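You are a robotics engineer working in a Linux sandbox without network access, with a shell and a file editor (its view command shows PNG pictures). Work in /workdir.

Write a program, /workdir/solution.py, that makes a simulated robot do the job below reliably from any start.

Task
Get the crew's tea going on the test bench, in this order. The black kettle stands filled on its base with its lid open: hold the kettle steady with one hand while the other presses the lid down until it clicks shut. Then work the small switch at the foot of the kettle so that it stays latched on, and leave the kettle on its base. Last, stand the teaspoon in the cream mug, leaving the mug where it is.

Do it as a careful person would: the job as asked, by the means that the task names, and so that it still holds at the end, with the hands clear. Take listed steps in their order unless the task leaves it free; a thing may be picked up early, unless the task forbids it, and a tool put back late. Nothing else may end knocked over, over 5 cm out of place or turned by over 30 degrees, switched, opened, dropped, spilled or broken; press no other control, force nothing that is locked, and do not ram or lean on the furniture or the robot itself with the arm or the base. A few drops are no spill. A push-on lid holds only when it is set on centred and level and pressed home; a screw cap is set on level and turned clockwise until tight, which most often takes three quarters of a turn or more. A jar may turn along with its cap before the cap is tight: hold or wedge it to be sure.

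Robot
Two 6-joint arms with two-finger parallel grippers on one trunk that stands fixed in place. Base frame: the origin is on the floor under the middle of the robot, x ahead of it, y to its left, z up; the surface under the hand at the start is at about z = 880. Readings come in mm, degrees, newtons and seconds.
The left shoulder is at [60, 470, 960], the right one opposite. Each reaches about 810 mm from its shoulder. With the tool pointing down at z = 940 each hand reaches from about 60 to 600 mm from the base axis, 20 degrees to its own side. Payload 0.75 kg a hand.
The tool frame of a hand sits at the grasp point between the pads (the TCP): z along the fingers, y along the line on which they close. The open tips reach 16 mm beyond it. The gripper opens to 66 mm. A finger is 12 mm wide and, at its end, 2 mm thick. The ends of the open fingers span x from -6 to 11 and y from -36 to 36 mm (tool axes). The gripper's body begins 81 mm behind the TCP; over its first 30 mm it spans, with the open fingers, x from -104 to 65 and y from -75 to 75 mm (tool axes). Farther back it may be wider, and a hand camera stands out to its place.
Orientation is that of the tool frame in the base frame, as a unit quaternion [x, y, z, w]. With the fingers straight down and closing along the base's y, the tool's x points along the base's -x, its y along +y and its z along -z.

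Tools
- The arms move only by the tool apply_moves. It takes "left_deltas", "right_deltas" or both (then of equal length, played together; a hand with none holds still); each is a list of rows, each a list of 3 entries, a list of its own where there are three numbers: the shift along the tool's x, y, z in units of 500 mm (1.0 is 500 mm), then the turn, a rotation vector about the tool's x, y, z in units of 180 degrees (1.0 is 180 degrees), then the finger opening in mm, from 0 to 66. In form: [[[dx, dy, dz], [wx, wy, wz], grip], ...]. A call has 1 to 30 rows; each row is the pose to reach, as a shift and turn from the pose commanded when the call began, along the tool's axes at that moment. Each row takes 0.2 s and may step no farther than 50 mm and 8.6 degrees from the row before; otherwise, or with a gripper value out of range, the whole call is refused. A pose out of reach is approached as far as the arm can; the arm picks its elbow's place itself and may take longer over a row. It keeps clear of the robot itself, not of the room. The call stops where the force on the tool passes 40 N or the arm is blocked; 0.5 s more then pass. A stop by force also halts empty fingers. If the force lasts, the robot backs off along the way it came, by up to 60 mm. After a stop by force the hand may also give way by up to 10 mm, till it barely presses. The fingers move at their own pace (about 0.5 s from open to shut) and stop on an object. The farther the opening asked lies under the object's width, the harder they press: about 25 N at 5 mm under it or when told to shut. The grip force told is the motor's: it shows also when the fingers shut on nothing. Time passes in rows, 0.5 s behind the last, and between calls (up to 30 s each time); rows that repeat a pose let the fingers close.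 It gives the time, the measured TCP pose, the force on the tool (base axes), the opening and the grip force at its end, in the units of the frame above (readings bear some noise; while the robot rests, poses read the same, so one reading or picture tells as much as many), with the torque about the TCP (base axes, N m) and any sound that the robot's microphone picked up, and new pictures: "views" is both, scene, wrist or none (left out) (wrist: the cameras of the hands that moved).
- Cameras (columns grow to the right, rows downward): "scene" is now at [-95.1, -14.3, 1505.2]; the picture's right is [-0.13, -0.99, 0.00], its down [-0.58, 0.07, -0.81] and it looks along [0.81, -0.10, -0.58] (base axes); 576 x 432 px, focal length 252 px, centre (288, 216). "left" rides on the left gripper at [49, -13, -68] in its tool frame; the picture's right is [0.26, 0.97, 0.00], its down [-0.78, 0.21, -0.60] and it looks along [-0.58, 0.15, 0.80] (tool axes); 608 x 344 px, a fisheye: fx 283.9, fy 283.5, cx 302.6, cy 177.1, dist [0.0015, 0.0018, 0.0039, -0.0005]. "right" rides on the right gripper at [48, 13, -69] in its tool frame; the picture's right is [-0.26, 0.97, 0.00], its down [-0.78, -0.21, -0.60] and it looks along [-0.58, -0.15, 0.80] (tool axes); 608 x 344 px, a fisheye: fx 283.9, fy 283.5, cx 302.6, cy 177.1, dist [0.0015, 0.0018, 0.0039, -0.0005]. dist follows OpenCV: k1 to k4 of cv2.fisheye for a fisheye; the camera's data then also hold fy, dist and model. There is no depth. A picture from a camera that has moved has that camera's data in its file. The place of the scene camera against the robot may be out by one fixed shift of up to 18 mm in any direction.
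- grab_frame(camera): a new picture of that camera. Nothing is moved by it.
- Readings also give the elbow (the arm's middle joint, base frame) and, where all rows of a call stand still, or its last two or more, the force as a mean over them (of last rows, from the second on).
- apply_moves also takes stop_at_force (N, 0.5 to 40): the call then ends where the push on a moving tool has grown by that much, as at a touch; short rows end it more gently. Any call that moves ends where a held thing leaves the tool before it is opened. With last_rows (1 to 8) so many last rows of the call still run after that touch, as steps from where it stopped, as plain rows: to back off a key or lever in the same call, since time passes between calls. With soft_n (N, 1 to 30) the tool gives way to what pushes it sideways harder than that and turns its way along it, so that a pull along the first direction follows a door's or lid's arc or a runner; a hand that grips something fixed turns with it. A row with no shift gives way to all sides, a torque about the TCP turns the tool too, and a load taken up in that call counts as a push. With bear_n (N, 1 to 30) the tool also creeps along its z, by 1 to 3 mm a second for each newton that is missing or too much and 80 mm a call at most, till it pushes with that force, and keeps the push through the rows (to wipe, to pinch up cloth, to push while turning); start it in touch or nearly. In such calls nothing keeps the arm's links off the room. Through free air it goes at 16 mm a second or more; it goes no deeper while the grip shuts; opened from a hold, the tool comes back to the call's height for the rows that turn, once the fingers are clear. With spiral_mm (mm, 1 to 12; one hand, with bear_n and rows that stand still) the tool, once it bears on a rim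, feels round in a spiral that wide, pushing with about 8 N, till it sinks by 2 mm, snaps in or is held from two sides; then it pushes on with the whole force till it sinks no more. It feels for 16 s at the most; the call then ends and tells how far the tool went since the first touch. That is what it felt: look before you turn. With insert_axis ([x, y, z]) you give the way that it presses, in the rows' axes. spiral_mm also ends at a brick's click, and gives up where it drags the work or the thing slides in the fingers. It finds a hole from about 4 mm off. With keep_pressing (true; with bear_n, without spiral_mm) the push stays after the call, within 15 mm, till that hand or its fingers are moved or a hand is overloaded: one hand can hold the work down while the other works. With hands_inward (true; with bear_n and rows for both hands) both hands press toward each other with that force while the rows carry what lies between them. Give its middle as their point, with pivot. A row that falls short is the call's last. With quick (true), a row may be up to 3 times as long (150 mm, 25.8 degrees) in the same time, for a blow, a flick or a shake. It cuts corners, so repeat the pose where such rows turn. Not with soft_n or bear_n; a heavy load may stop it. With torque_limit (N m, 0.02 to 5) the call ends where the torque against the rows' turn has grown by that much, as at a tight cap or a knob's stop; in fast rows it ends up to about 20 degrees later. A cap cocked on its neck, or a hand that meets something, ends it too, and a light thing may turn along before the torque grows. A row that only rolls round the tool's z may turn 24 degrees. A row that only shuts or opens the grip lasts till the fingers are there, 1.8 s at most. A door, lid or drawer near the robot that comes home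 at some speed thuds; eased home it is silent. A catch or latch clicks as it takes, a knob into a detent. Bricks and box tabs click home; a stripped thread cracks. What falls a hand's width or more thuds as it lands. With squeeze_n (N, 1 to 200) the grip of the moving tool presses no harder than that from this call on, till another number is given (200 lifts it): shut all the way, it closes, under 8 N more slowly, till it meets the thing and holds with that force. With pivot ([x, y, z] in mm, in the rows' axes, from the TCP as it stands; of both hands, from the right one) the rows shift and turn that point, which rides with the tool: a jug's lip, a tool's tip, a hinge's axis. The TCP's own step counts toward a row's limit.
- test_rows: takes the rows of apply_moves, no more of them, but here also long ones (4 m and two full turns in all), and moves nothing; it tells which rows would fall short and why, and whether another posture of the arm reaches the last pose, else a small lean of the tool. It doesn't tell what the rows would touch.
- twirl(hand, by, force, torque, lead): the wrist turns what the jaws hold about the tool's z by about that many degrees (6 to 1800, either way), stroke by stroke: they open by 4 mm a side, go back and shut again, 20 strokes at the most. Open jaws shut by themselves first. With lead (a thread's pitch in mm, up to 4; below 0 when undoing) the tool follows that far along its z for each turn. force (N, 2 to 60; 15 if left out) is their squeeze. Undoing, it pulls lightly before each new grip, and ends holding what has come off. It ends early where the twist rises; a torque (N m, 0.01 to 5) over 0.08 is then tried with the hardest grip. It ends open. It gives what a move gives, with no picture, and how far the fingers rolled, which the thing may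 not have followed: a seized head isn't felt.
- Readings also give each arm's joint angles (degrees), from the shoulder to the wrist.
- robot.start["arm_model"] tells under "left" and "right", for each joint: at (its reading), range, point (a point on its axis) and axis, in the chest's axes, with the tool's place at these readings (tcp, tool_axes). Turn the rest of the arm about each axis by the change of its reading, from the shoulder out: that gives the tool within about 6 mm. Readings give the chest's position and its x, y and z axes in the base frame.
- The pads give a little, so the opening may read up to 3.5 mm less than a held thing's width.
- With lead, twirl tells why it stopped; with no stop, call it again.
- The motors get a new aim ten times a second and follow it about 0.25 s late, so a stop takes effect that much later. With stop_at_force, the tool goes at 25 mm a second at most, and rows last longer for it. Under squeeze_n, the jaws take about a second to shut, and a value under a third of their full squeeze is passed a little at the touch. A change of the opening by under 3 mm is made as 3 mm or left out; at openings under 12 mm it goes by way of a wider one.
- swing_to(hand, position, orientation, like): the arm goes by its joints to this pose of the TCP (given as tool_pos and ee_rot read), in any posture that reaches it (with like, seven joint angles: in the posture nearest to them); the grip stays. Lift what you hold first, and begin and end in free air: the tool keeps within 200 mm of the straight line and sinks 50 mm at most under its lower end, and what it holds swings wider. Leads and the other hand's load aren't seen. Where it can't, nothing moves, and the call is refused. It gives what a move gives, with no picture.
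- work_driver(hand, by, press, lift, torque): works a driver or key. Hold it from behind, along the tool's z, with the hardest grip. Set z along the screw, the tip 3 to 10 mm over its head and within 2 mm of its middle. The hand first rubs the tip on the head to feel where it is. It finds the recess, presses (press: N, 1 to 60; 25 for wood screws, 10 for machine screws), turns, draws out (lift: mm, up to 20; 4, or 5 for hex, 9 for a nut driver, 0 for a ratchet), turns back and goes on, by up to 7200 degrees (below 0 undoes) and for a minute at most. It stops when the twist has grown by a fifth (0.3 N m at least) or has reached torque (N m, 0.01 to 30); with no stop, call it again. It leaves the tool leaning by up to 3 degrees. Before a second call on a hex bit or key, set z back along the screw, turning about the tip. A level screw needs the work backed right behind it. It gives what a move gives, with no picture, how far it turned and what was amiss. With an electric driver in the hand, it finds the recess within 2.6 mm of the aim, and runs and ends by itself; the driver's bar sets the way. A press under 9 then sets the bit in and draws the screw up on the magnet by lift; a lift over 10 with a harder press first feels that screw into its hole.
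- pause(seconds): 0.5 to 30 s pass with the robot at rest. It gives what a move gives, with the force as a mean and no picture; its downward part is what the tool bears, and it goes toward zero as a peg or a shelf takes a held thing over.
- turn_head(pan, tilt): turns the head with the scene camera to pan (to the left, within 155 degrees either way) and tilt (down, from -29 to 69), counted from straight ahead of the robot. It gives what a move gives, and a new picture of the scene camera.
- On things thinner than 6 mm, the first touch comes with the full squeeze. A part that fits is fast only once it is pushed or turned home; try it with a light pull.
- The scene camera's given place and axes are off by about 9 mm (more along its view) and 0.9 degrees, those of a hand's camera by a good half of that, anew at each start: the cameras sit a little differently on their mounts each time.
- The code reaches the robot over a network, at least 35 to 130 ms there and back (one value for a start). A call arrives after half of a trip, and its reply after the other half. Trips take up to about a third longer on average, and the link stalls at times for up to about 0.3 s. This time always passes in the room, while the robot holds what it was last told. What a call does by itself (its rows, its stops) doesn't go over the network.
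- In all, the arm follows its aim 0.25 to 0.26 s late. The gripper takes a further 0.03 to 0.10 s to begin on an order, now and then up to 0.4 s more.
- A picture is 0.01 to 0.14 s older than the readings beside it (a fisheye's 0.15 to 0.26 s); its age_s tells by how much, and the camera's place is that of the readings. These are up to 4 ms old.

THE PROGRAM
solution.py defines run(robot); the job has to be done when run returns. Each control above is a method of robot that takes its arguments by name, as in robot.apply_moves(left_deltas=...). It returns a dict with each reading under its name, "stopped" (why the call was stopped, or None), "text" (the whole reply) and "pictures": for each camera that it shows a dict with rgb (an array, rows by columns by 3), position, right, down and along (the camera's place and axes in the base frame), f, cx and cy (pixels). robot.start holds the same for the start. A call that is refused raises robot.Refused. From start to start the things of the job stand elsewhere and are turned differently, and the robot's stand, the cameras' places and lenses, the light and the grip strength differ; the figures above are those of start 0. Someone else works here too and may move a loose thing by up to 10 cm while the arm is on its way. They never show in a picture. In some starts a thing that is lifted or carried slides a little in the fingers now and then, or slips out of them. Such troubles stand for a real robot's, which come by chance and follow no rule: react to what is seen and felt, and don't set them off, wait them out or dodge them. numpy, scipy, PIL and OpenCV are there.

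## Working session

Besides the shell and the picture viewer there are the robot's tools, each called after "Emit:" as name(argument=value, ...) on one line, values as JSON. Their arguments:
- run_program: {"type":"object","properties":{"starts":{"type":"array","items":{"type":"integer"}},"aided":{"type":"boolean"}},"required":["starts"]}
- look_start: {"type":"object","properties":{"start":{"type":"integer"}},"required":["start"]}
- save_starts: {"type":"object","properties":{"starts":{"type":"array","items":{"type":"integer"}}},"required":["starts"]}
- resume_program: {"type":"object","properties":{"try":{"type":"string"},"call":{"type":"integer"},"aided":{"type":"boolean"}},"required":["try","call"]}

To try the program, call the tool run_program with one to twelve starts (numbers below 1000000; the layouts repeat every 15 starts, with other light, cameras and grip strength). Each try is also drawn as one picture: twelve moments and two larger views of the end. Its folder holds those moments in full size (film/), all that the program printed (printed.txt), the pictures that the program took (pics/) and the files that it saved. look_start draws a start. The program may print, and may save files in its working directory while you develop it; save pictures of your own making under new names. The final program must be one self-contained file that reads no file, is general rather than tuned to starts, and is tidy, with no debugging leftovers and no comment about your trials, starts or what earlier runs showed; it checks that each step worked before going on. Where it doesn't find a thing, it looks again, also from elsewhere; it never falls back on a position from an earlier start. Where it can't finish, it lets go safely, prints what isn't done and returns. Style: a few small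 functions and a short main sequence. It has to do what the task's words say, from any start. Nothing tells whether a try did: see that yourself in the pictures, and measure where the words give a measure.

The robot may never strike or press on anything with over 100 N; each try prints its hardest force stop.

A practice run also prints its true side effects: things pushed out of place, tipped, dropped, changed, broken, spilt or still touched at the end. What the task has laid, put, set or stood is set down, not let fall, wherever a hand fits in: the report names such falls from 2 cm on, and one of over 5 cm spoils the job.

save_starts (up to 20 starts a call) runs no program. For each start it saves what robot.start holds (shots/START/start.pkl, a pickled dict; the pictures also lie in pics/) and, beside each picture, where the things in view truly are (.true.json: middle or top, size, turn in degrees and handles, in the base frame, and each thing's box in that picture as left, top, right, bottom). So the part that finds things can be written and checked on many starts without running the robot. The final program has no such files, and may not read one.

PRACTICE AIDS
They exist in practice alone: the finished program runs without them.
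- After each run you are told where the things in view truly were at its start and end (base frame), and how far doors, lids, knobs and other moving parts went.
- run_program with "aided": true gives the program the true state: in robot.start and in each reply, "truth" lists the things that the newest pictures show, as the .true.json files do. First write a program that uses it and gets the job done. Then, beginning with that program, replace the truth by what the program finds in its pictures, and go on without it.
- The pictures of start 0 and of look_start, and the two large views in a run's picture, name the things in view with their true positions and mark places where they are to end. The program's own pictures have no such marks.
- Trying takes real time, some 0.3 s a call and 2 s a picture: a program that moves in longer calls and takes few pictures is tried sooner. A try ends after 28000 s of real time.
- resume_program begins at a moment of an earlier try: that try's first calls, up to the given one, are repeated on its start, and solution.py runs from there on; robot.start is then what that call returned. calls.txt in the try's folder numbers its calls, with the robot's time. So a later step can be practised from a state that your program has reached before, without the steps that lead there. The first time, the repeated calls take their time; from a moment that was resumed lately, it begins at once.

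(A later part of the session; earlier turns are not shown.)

Emit:
run_program(starts=[150,151,152,153,154,155,156,157])

```text
start 150: the program ran to its end; ended at 188 s after 109 calls; force stops 0; side effects: none; picture: runs/046_start150/film.png
truly, at the start (base frame, mm): kettle middle [420.0, 69.0, 994.0], turned -90.0 degrees; kettle lid middle [421.0, 47.0, 1152.0], turned to 81.7 degrees (shut 0.0, open 82.0); kettle switch middle [323.0, 45.0, 918.0], turned to 0.0 degrees (shut 0.0, open 14.0); teaspoon middle [413.0, -152.0, 887.0], turned -23.0 degrees; mug middle [367.0, -311.0, 927.0], turned -53.0 degrees; heat gun middle [599.0, 414.0, 908.0], turned -90.0 degrees; lid middle [660.0, -630.0, 1023.0], turned -90.0 degrees; chain link middle [614.0, -431.0, 890.0], turned to 0.0 degrees (shut -50.0, open 50.0); chain link middle [617.0, -415.0, 890.0], turned to -0.0 degrees (shut -50.0, open 50.0); chain offcut middle [622.0, -392.0, 890.0], turned -101.0 degrees; piston middle [560.0, 700.0, 902.0], turned -90.0 degrees; chain link middle [626.0, -369.0, 890.0], turned to -0.0 degrees (shut -50.0, open 50.0); brake fluid bottle middle [660.0, -630.0, 954.0], turned -90.0 degrees
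truly, at the end (base frame, mm): kettle middle [418.0, 71.0, 994.0], turned -90.0 degrees; kettle lid middle [419.0, 99.0, 1095.0], turned to -0.0 degrees (shut 0.0, open 82.0); kettle switch middle [323.0, 47.0, 909.0], turned to 14.0 degrees (shut 0.0, open 14.0); teaspoon middle [372.0, -299.0, 946.0], turned 173.0 degrees; mug middle [367.0, -311.0, 927.0], turned -53.0 degrees; chain link middle [614.0, -431.0, 890.0], turned to 0.0 degrees (shut -50.0, open 50.0); chain link middle [617.0, -415.0, 890.0], turned to -0.0 degrees (shut -50.0, open 50.0); heat gun middle [599.0, 414.0, 908.0], turned -90.0 degrees; chain offcut middle [622.0, -392.0, 890.0], turned -101.0 degrees; chain link middle [626.0, -369.0, 890.0], turned to -0.0 degrees (shut -50.0, open 50.0); fairing fastener middle [590.0, -264.0, 886.0], turned -62.0 degrees; lid middle [660.0, -630.0, 1023.0], turned -90.0 degrees; piston middle [560.0, 700.0, 902.0], turned -90.0 degrees; chain link middle [685.0, -369.0, 890.0], turned to 0.0 degrees (shut -50.0, open 50.0); chain offcut middle [689.0, -392.0, 890.0], turned -81.0 degrees; fairing fastener middle [650.0, -252.0, 886.0], turned -76.0 degrees
truly, parts that move: kettle lid turns from 0 (shut) to 82 (open) degrees: 81.7 at the start, -0 to 81.8 on the way, -0 at the end; kettle switch turns from 0 (shut) to 14 (open) degrees: 0 at the start, 0 to 14 on the way, 14 at the end; chain link turns from -50 (shut) to 50 (open) degrees: 0 at the start, 0 to 0 on the way, 0 at the end; chain link turns from -50 (shut) to 50 (open) degrees: -0 at the start, -0 to -0 on the way, -0 at the end; chain link turns from -50 (shut) to 50 (open) degrees: -0 at the start, -0 to -0 on the way, -0 at the end; chain link turns from -50 (shut) to 50 (open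) degrees: -0 at the start, -0 to -0 on the way, -0 at the end; heat gun trigger slides from 0 (shut) to 4 (open) mm: -0 at the start, -0 to -0 on the way, -0 at the end; gauge power switch turns from 0 (shut) to 90 (open) degrees: 0 at the start, 0 to 0 on the way, 0 at the end
the right hand was stopped: stopped in row 7 (right hand): the held thing left the tool; the commanded pose is now the measured one
the right hand was stopped: stopped in row 9 (right hand): the held thing left the tool; the commanded pose is now the measured one
The lid is shut, the kettle was switched on and the spoon stands in the mug.

start 151: the program ran to its end; ended at 156 s after 81 calls; force stops 0; side effects: none; picture: runs/046_start151/film.png
truly, at the start (base frame, mm): kettle middle [420.0, 69.0, 994.0], turned -90.0 degrees; kettle lid middle [421.0, 47.0, 1152.0], turned to 81.7 degrees (shut 0.0, open 82.0); kettle switch middle [323.0, 45.0, 918.0], turned to 0.0 degrees (shut 0.0, open 14.0); teaspoon middle [293.0, -183.0, 887.0], turned 59.0 degrees; mug middle [441.0, -138.0, 927.0], turned -68.0 degrees; heat gun middle [599.0, 414.0, 908.0], turned -90.0 degrees; chain link middle [614.0, -431.0, 890.0], turned to 0.0 degrees (shut -50.0, open 50.0); lid middle [660.0, -630.0, 1023.0], turned -90.0 degrees; chain link middle [617.0, -415.0, 890.0], turned to -0.0 degrees (shut -50.0, open 50.0); chain offcut middle [622.0, -392.0, 890.0], turned -101.0 degrees; piston middle [560.0, 700.0, 902.0], turned -90.0 degrees; chain link middle [626.0, -369.0, 890.0], turned to -0.0 degrees (shut -50.0, open 50.0); brake fluid bottle middle [660.0, -630.0, 954.0], turned -90.0 degrees; fairing fastener middle [590.0, -264.0, 886.0], turned -62.0 degrees
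truly, at the end (base frame, mm): kettle middle [422.0, 70.0, 994.0], turned -91.0 degrees; kettle lid middle [422.0, 98.0, 1095.0], turned to -0.0 degrees (shut 0.0, open 82.0); kettle switch middle [326.0, 48.0, 909.0], turned to 14.0 degrees (shut 0.0, open 14.0); teaspoon middle [431.0, -102.0, 949.0], turned -100.0 degrees; mug middle [441.0, -137.0, 927.0], turned -68.0 degrees; fairing fastener middle [590.0, -264.0, 886.0], turned -62.0 degrees; chain link middle [626.0, -369.0, 890.0], turned to -0.0 degrees (shut -50.0, open 50.0); fairing fastener middle [650.0, -252.0, 886.0], turned -76.0 degrees; chain offcut middle [622.0, -392.0, 890.0], turned -101.0 degrees; chain link middle [617.0, -415.0, 890.0], turned to -0.0 degrees (shut -50.0, open 50.0); ride height shim middle [545.0, -40.0, 883.0], turned -90.0 degrees; used brake pad middle [621.0, -80.0, 883.0], turned -102.0 degrees; heat gun middle [599.0, 414.0, 908.0], turned -90.0 degrees; fairing fastener middle [710.0, -240.0, 886.0], turned -90.0 degrees; kettle base middle [421.0, 100.0, 891.0], turned -90.0 degrees; brake pad middle [701.0, -70.0, 884.0], turned -85.0 degrees
truly, parts that move: kettle lid turns from 0 (shut) to 82 (open) degrees: 81.7 at the start, -0 to 81.9 on the way, -0 at the end; kettle switch turns from 0 (shut) to 14 (open) degrees: 0 at the start, 0 to 14 on the way, 14 at the end; chain link turns from -50 (shut) to 50 (open) degrees: 0 at the start, 0 to 0 on the way, 0 at the end; chain link turns from -50 (shut) to 50 (open) degrees: -0 at the start, -0 to -0 on the way, -0 at the end; chain link turns from -50 (shut) to 50 (open) degrees: -0 at the start, -0 to -0 on the way, -0 at the end; chain link turns from -50 (shut) to 50 (open) degrees: -0 at the start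, -0 to -0 on the way, -0 at the end; heat gun trigger slides from 0 (shut) to 4 (open) mm: -0 at the start, -0 to -0 on the way, -0 at the end; chain link turns from -50 (shut) to 50 (open) degrees: 0 at the start, 0 to 0 on the way, 0 at the end
The lid is shut, the kettle was switched on and the spoon stands in the mug.

start 152: the program ran to its end; ended at 169 s after 97 calls; force stops 0; side effects: none; picture: runs/046_start152/film.png
truly, at the start (base frame, mm): kettle middle [470.0, 69.0, 994.0], turned -90.0 degrees; kettle lid middle [471.0, 47.0, 1152.0], turned to 81.7 degrees (shut 0.0, open 82.0); kettle switch middle [373.0, 45.0, 918.0], turned to 0.0 degrees (shut 0.0, open 14.0); teaspoon middle [356.0, -170.0, 887.0], turned -34.0 degrees; mug middle [504.0, -247.0, 927.0], turned 19.0 degrees; heat gun middle [649.0, 414.0, 908.0], turned -90.0 degrees
truly, at the end (base frame, mm): kettle middle [470.0, 66.0, 994.0], turned -91.0 degrees; kettle lid middle [472.0, 94.0, 1095.0], turned to -0.0 degrees (shut 0.0, open 82.0); kettle switch middle [374.0, 45.0, 909.0], turned to 14.0 degrees (shut 0.0, open 14.0); teaspoon middle [486.0, -232.0, 951.0], turned -92.0 degrees; mug middle [504.0, -247.0, 927.0], turned 19.0 degrees; chain link middle [664.0, -431.0, 890.0], turned to 0.0 degrees (shut -50.0, open 50.0); chain link middle [667.0, -415.0, 890.0], turned to -0.0 degrees (shut -50.0, open 50.0); chain offcut middle [672.0, -392.0, 890.0], turned -101.0 degrees; chain link middle [676.0, -369.0, 890.0], turned to -0.0 degrees (shut -50.0, open 50.0); fairing fastener middle [640.0, -264.0, 886.0], turned -62.0 degrees; fairing fastener middle [700.0, -252.0, 886.0], turned -76.0 degrees; lid middle [710.0, -630.0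, 1023.0], turned -90.0 degrees; sample cup middle [740.0, -530.0, 903.0], turned -90.0 degrees; brake fluid bottle middle [710.0, -630.0, 954.0], turned -90.0 degrees; fairing fastener middle [760.0, -240.0, 886.0], turned -90.0 degrees; heat gun trigger middle [628.0, 444.0, 907.0], slid to -0.0 (shut 0.0, open 4.0)
truly, parts that move: kettle lid turns from 0 (shut) to 82 (open) degrees: 81.7 at the start, -0 to 82 on the way, -0 at the end; kettle switch turns from 0 (shut) to 14 (open) degrees: 0 at the start, 0 to 14 on the way, 14 at the end; chain link turns from -50 (shut) to 50 (open) degrees: -0 at the start, -0 to -0 on the way, 0 at the end; gauge power switch turns from 0 (shut) to 90 (open) degrees: 0 at the start, 0 to 0 on the way, 0 at the end; chain link turns from -50 (shut) to 50 (open) degrees: -0 at the start, -0 to -0 on the way, -0 at the end; chain link turns from -50 (shut) to 50 (open) degrees: 0 at the start, 0 to 0 on the way, 0 at the end; chain link turns from -50 (shut) to 50 (open) degrees: 0 at the start, 0 to 0 on the way, 0 at the end; chain link turns from -50 (shut) to 50 (open) degrees: -0 at the start, -0 to -0 on the way, -0 at the end
the right hand was stopped: stopped in row 7 (right hand): the held thing left the tool; the commanded pose is now the measured one
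The lid is shut, the kettle was switched on and the spoon stands in the mug.

start 153: the program ran to its end; ended at 158 s after 83 calls; force stops 0; side effects: none; picture: runs/046_start153/film.png
truly, at the start (base frame, mm): kettle middle [520.0, 19.0, 994.0], turned -90.0 degrees; kettle lid middle [521.0, -3.0, 1152.0], turned to 81.7 degrees (shut 0.0, open 82.0); kettle switch middle [423.0, -5.0, 918.0], turned to 0.0 degrees (shut 0.0, open 14.0); teaspoon middle [386.0, -207.0, 887.0], turned -64.0 degrees; mug middle [547.0, -329.0, 927.0], turned -82.0 degrees
truly, at the end (base frame, mm): kettle middle [520.0, 19.0, 994.0], turned -89.0 degrees; kettle lid middle [520.0, 47.0, 1095.0], turned to -0.0 degrees (shut 0.0, open 82.0); kettle switch middle [424.0, -6.0, 909.0], turned to 14.0 degrees (shut 0.0, open 14.0); teaspoon middle [552.0, -295.0, 949.0], turned -102.0 degrees; mug middle [547.0, -329.0, 927.0], turned -82.0 degrees; chain link middle [714.0, -481.0, 890.0], turned to 0.0 degrees (shut -50.0, open 50.0); chain link middle [717.0, -465.0, 890.0], turned to -0.0 degrees (shut -50.0, open 50.0); chain offcut middle [722.0, -442.0, 890.0], turned -101.0 degrees; chain link middle [726.0, -419.0, 890.0], turned to -0.0 degrees (shut -50.0, open 50.0); fairing fastener middle [690.0, -314.0, 886.0], turned -62.0 degrees; lid middle [760.0, -680.0, 1023.0], turned -90.0 degrees; chain offcut middle [789.0, -442.0, 890.0], turned -81.0 degrees; chain link middle [795.0, -481.0, 890.0], turned to -0.0 degrees (shut -50.0, open 50.0); fairing fastener middle [750.0, -302.0, 886.0], turned -76.0 degrees; sample cup middle [790.0, -580.0, 903.0], turned -90.0 degrees; brake fluid bottle middle [760.0, -680.0, 954.0],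 turned -90.0 degrees
truly, parts that move: kettle lid turns from 0 (shut) to 82 (open) degrees: 81.7 at the start, -0 to 81.9 on the way, -0 at the end; kettle switch turns from 0 (shut) to 14 (open) degrees: 0 at the start, 0 to 14 on the way, 14 at the end; chain link turns from -50 (shut) to 50 (open) degrees: -0 at the start, -0 to -0 on the way, -0 at the end; gauge power switch turns from 0 (shut) to 90 (open) degrees: 0 at the start, 0 to 0 on the way, 0 at the end; chain link turns from -50 (shut) to 50 (open) degrees: 0 at the start, 0 to 0 on the way, 0 at the end; chain link turns from -50 (shut) to 50 (open) degrees: -0 at the start, -0 to -0 on the way, -0 at the end; chain link turns from -50 (shut) to 50 (open) degrees: -0 at the start, -0 to -0 on the way, -0 at the end; chain link turns from -50 (shut) to 50 (open) degrees: -0 at the start, -0 to -0 on the way, -0 at the end
The lid is shut, the kettle was switched on and the spoon stands in the mug.

start 154: the program ran to its end; ended at 147 s after 79 calls; force stops 0; side effects: none; picture: runs/046_start154/film.png
truly, at the start (base frame, mm): kettle middle [370.0, 69.0, 994.0], turned -90.0 degrees; kettle lid middle [371.0, 47.0, 1152.0], turned to 81.7 degrees (shut 0.0, open 82.0); kettle switch middle [273.0, 45.0, 918.0], turned to 0.0 degrees (shut 0.0, open 14.0); teaspoon middle [310.0, -215.0, 887.0], turned -70.0 degrees; mug middle [411.0, -138.0, 927.0], turned -95.0 degrees; heat gun trigger middle [528.0, 444.0, 907.0], slid to -0.0 (shut 0.0, open 4.0); heat gun middle [549.0, 414.0, 908.0], turned -90.0 degrees; lid middle [610.0, -630.0, 1023.0], turned -90.0 degrees; chain link middle [564.0, -431.0, 890.0], turned to 0.0 degrees (shut -50.0, open 50.0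); chain link middle [567.0, -415.0, 890.0], turned to -0.0 degrees (shut -50.0, open 50.0); chain offcut middle [572.0, -392.0, 890.0], turned -101.0 degrees; chain link middle [576.0, -369.0, 890.0], turned to -0.0 degrees (shut -50.0, open 50.0); piston middle [510.0, 700.0, 902.0], turned -90.0 degrees; brake fluid bottle middle [610.0, -630.0, 954.0], turned -90.0 degrees; tool battery pack middle [580.0, 290.0, 911.0], turned -86.0 degrees; fairing fastener middle [540.0, -264.0, 886.0], turned -62.0 degrees
truly, at the end (base frame, mm): kettle middle [373.0, 70.0, 994.0], turned -89.0 degrees; kettle lid middle [373.0, 98.0, 1095.0], turned to -0.0 degrees (shut 0.0, open 82.0); kettle switch middle [278.0, 45.0, 909.0], turned to 14.0 degrees (shut 0.0, open 14.0); teaspoon middle [425.0, -102.0, 950.0], turned -101.0 degrees; mug middle [411.0, -138.0, 927.0], turned -95.0 degrees; fairing fastener middle [540.0, -264.0, 886.0], turned -62.0 degrees; chain link middle [576.0, -369.0, 890.0], turned to -0.0 degrees (shut -50.0, open 50.0); chain offcut middle [572.0, -392.0, 890.0], turned -101.0 degrees; fairing fastener middle [600.0, -252.0, 886.0], turned -76.0 degrees; chain link middle [564.0, -431.0, 890.0], turned to 0.0 degrees (shut -50.0, open 50.0); ride height shim middle [495.0, -40.0, 883.0], turned -90.0 degrees; used brake pad middle [571.0, -80.0, 883.0], turned -102.0 degrees; fairing fastener middle [660.0, -240.0, 886.0], turned -90.0 degrees; heat gun middle [549.0, 414.0, 908.0], turned -90.0 degrees; brake pad middle [651.0, -70.0, 884.0], turned -85.0 degrees; piston middle [510.0, 700.0, 902.0], turned -90.0 degrees
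truly, parts that move: kettle lid turns from 0 (shut) to 82 (open) degrees: 81.7 at the start, -0 to 81.9 on the way, -0 at the end; kettle switch turns from 0 (shut) to 14 (open) degrees: 0 at the start, 0 to 14 on the way, 14 at the end; heat gun trigger slides from 0 (shut) to 4 (open) mm: -0 at the start, -0 to -0 on the way, -0 at the end; chain link turns from -50 (shut) to 50 (open) degrees: 0 at the start, 0 to 0 on the way, 0 at the end; chain link turns from -50 (shut) to 50 (open) degrees: -0 at the start, -0 to -0 on the way, -0 at the end; chain link turns from -50 (shut) to 50 (open) degrees: -0 at the start, -0 to -0 on the way, -0 at the end; chain link turns from -50 (shut) to 50 (open) degrees: -0 at the start, -0 to -0 on the way, -0 at the end; chain link turns from -50 (shut) to 50 (open) degrees: 0 at the start, 0 to 0 on the way, 0 at the end
The lid is shut, the kettle was switched on and the spoon stands in the mug.

start 155: the program ran to its end; ended at 198 s after 115 calls; force stops 0; side effects: none; picture: runs/046_start155/film.png
truly, at the start (base frame, mm): kettle middle [370.0, 69.0, 994.0], turned -90.0 degrees; kettle lid middle [371.0, 47.0, 1152.0], turned to 81.7 degrees (shut 0.0, open 82.0); kettle switch middle [273.0, 45.0, 918.0], turned to 0.0 degrees (shut 0.0, open 14.0); teaspoon middle [245.0, -203.0, 887.0], turned 112.0 degrees; mug middle [427.0, -189.0, 927.0], turned 110.0 degrees; heat gun trigger middle [528.0, 444.0, 907.0], slid to -0.0 (shut 0.0, open 4.0); heat gun middle [549.0, 414.0, 908.0], turned -90.0 degrees; lid middle [610.0, -630.0, 1023.0], turned -90.0 degrees; chain link middle [564.0, -431.0, 890.0], turned to 0.0 degrees (shut -50.0, open 50.0); chain link middle [567.0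, -415.0, 890.0], turned to -0.0 degrees (shut -50.0, open 50.0); chain offcut middle [572.0, -392.0, 890.0], turned -101.0 degrees; chain link middle [576.0, -369.0, 890.0], turned to -0.0 degrees (shut -50.0, open 50.0); piston middle [510.0, 700.0, 902.0], turned -90.0 degrees; brake fluid bottle middle [610.0, -630.0, 954.0], turned -90.0 degrees; tool battery pack middle [580.0, 290.0, 911.0], turned -86.0 degrees; sleeved sensor adaptor middle [595.0, 615.0, 886.0], turned -86.0 degrees
truly, at the end (base frame, mm): kettle middle [372.0, 64.0, 994.0], turned -91.0 degrees; kettle lid middle [373.0, 92.0, 1095.0], turned to -0.0 degrees (shut 0.0, open 82.0); kettle switch middle [276.0, 42.0, 909.0], turned to 14.0 degrees (shut 0.0, open 14.0); teaspoon middle [439.0, -186.0, 951.0], turned -125.0 degrees; mug middle [427.0, -189.0, 927.0], turned 111.0 degrees; chain link middle [576.0, -369.0, 890.0], turned to -0.0 degrees (shut -50.0, open 50.0); chain offcut middle [572.0, -392.0, 890.0], turned -101.0 degrees; chain link middle [564.0, -431.0, 890.0], turned to 0.0 degrees (shut -50.0, open 50.0); fairing fastener middle [600.0, -252.0, 886.0], turned -76.0 degrees; chain offcut middle [639.0, -392.0, 890.0], turned -81.0 degrees; chain link middle [645.0, -431.0, 890.0], turned to -0.0 degrees (shut -50.0, open 50.0); heat gun trigger middle [528.0, 444.0, 907.0], slid to -0.0 (shut 0.0, open 4.0); heat gun middle [549.0, 414.0, 908.0], turned -90.0 degrees; fairing fastener middle [660.0, -240.0, 886.0], turned -90.0 degrees; lid middle [610.0, -630.0, 1023.0], turned -90.0 degrees; sample cup middle [640.0, -530.0, 903.0], turned -90.0 degrees
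truly, parts that move: kettle lid turns from 0 (shut) to 82 (open) degrees: 81.7 at the start, -0 to 82 on the way, -0 at the end; kettle switch turns from 0 (shut) to 14 (open) degrees: 0 at the start, 0 to 14 on the way, 14 at the end; heat gun trigger slides from 0 (shut) to 4 (open) mm: -0 at the start, -0 to -0 on the way, -0 at the end; chain link turns from -50 (shut) to 50 (open) degrees: 0 at the start, 0 to 0 on the way, 0 at the end; chain link turns from -50 (shut) to 50 (open) degrees: -0 at the start, -0 to -0 on the way, -0 at the end; chain link turns from -50 (shut) to 50 (open) degrees: -0 at the start, -0 to -0 on the way, -0 at the end; chain link turns from -50 (shut) to 50 (open) degrees: -0 at the start, -0 to -0 on the way, -0 at the end; gauge power switch turns from 0 (shut) to 90 (open) degrees: 0 at the start, 0 to 0 on the way, 0 at the end
the right hand was stopped: stopped in row 7 (right hand): the held thing left the tool; the commanded pose is now the measured one
the right hand was stopped: stopped in row 9 (right hand): the held thing left the tool; the commanded pose is now the measured one
The lid is shut, the kettle was switched on and the spoon stands in the mug.

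start 156: the program ran to its end; ended at 155 s after 80 calls; force stops 0; side effects: none; picture: runs/046_start156/film.png
truly, at the start (base frame, mm): kettle middle [420.0, 119.0, 994.0], turned -90.0 degrees; kettle lid middle [421.0, 97.0, 1152.0], turned to 81.7 degrees (shut 0.0, open 82.0); kettle switch middle [323.0, 95.0, 918.0], turned to 0.0 degrees (shut 0.0, open 14.0); teaspoon middle [273.0, -15.0, 887.0], turned 89.0 degrees; mug middle [413.0, -130.0, 927.0], turned 90.0 degrees; heat gun trigger middle [578.0, 494.0, 907.0], slid to -0.0 (shut 0.0, open 4.0); heat gun middle [599.0, 464.0, 908.0], turned -90.0 degrees; lid middle [660.0, -580.0, 1023.0], turned -90.0 degrees; chain link middle [614.0, -381.0, 890.0], turned to 0.0 degrees (shut -50.0, open 50.0); workshop rag middle [550.0, -690.0, 883.0], its own corners [[470.0, -629.0, 881.0], [470.0, -635.0, 883.0], [473.0, -635.0, 884.0], [477.0, -630.0, 886.0]], 27% lying open; chain link middle [617.0, -365.0, 890.0], turned to -0.0 degrees (shut -50.0, open 50.0); brake fluid bottle middle [660.0, -580.0, 954.0], turned -90.0 degrees; tool battery pack middle [630.0, 340.0, 911.0], turned -86.0 degrees; kettle base middle [420.0, 150.0, 891.0], turned -90.0 degrees; chain offcut middle [622.0, -342.0, 890.0], turned -101.0 degrees; chain link middle [626.0, -319.0, 890.0], turned to -0.0 degrees (shut -50.0, open 50.0)
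truly, at the end (base frame, mm): kettle middle [421.0, 119.0, 994.0], turned -90.0 degrees; kettle lid middle [421.0, 147.0, 1095.0], turned to -0.0 degrees (shut 0.0, open 82.0); kettle switch middle [326.0, 96.0, 909.0], turned to 14.0 degrees (shut 0.0, open 14.0); teaspoon middle [401.0, -124.0, 953.0], turned -62.0 degrees; mug middle [411.0, -130.0, 927.0], turned 89.0 degrees; fairing fastener middle [590.0, -214.0, 886.0], turned -62.0 degrees; chain link middle [626.0, -319.0, 890.0], turned to -0.0 degrees (shut -50.0, open 50.0); chain offcut middle [622.0, -342.0, 890.0], turned -101.0 degrees; fairing fastener middle [650.0, -202.0, 886.0], turned -76.0 degrees; chain link middle [685.0, -319.0, 890.0], turned to 0.0 degrees (shut -50.0, open 50.0); chain offcut middle [689.0, -342.0, 890.0], turned -81.0 degrees; chain link middle [695.0, -381.0, 890.0], turned to -0.0 degrees (shut -50.0, open 50.0); fairing fastener middle [710.0, -190.0, 886.0], turned -90.0 degrees; used brake pad middle [621.0, -30.0, 883.0], turned -102.0 degrees; ride height shim middle [545.0, 10.0, 883.0], turned -90.0 degrees; heat gun trigger middle [578.0, 494.0, 907.0], slid to -0.0 (shut 0.0, open 4.0)
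truly, parts that move: kettle lid turns from 0 (shut) to 82 (open) degrees: 81.7 at the start, -0 to 81.9 on the way, -0 at the end; kettle switch turns from 0 (shut) to 14 (open) degrees: 0 at the start, 0 to 14 on the way, 14 at the end; heat gun trigger slides from 0 (shut) to 4 (open) mm: -0 at the start, -0 to -0 on the way, -0 at the end; chain link turns from -50 (shut) to 50 (open) degrees: 0 at the start, 0 to 0 on the way, 0 at the end; chain link turns from -50 (shut) to 50 (open) degrees: -0 at the start, -0 to -0 on the way, -0 at the end; chain link turns from -50 (shut) to 50 (open) degrees: -0 at the start, -0 to -0 on the way, -0 at the end; chain link turns from -50 (shut) to 50 (open) degrees: -0 at the start, -0 to -0 on the way, -0 at the end; gauge power switch turns from 0 (shut) to 90 (open) degrees: 0 at the start, 0 to 0 on the way, 0 at the end
The lid is shut, the kettle was switched on and the spoon stands in the mug.

start 157: the program ran to its end; ended at 170 s after 84 calls; force stops 0; side effects: none; picture: runs/046_start157/film.png
truly, at the start (base frame, mm): kettle middle [370.0, 119.0, 994.0], turned -90.0 degrees; kettle lid middle [371.0, 97.0, 1152.0], turned to 81.7 degrees (shut 0.0, open 82.0); kettle switch middle [273.0, 95.0, 918.0], turned to 0.0 degrees (shut 0.0, open 14.0); teaspoon middle [362.0, -87.0, 887.0], turned -160.0 degrees; mug middle [394.0, -253.0, 927.0], turned -168.0 degrees; heat gun trigger middle [528.0, 494.0, 907.0], slid to -0.0 (shut 0.0, open 4.0); heat gun middle [549.0, 464.0, 908.0], turned -90.0 degrees; lid middle [610.0, -580.0, 1023.0], turned -90.0 degrees; chain link middle [564.0, -381.0, 890.0], turned to 0.0 degrees (shut -50.0, open 50.0); brake fluid bottle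 middle [610.0, -580.0, 954.0], turned -90.0 degrees; chain link middle [567.0, -365.0, 890.0], turned to -0.0 degrees (shut -50.0, open 50.0); tool battery pack middle [580.0, 340.0, 911.0], turned -86.0 degrees; workshop rag middle [500.0, -690.0, 883.0], its own corners [[420.0, -629.0, 881.0], [420.0, -635.0, 883.0], [423.0, -635.0, 884.0], [427.0, -630.0, 886.0]], 27% lying open; chain offcut middle [572.0, -342.0, 890.0], turned -101.0 degrees; kettle base middle [370.0, 150.0, 891.0], turned -90.0 degrees; sample cup middle [640.0, -480.0, 903.0], turned -90.0 degrees
truly, at the end (base frame, mm): kettle middle [364.0, 118.0, 994.0], turned -90.0 degrees; kettle lid middle [365.0, 146.0, 1095.0], turned to -0.0 degrees (shut 0.0, open 82.0); kettle switch middle [268.0, 95.0, 909.0], turned to 14.0 degrees (shut 0.0, open 14.0); teaspoon middle [407.0, -223.0, 952.0], turned -75.0 degrees; mug middle [393.0, -250.0, 927.0], turned -170.0 degrees; chain link middle [564.0, -381.0, 890.0], turned to 0.0 degrees (shut -50.0, open 50.0); chain link middle [567.0, -365.0, 890.0], turned to -0.0 degrees (shut -50.0, open 50.0); chain offcut middle [572.0, -342.0, 890.0], turned -101.0 degrees; lid middle [610.0, -580.0, 1023.0], turned -90.0 degrees; fairing fastener middle [540.0, -214.0, 886.0], turned -62.0 degrees; chain link middle [642.0, -365.0, 890.0], turned to 0.0 degrees (shut -50.0, open 50.0); chain offcut middle [639.0, -342.0, 890.0], turned -81.0 degrees; chain link middle [645.0, -381.0, 890.0], turned to -0.0 degrees (shut -50.0, open 50.0); sample cup middle [640.0, -480.0, 903.0], turned -90.0 degrees; brake fluid bottle middle [610.0, -580.0, 954.0], turned -90.0 degrees; fairing fastener middle [600.0, -202.0, 886.0], turned -76.0 degrees
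truly, parts that move: kettle lid turns from 0 (shut) to 82 (open) degrees: 81.7 at the start, -0 to 81.8 on the way, -0 at the end; kettle switch turns from 0 (shut) to 14 (open) degrees: 0 at the start, 0 to 14 on the way, 14 at the end; heat gun trigger slides from 0 (shut) to 4 (open) mm: -0 at the start, -0 to -0 on the way, -0 at the end; chain link turns from -50 (shut) to 50 (open) degrees: 0 at the start, 0 to 0 on the way, 0 at the end; chain link turns from -50 (shut) to 50 (open) degrees: -0 at the start, -0 to -0 on the way, -0 at the end; chain link turns from -50 (shut) to 50 (open) degrees: 0 at the start, 0 to 0 on the way, 0 at the end; chain link turns from -50 (shut) to 50 (open) degrees: -0 at the start, -0 to -0 on the way, 0 at the end; rivet press lever turns from 0 (shut) to 80 (open) degrees: -0 at the start, -0 to -0 on the way, -0 at the end
The lid is shut, the kettle was switched on and the spoon stands in the mug.
```

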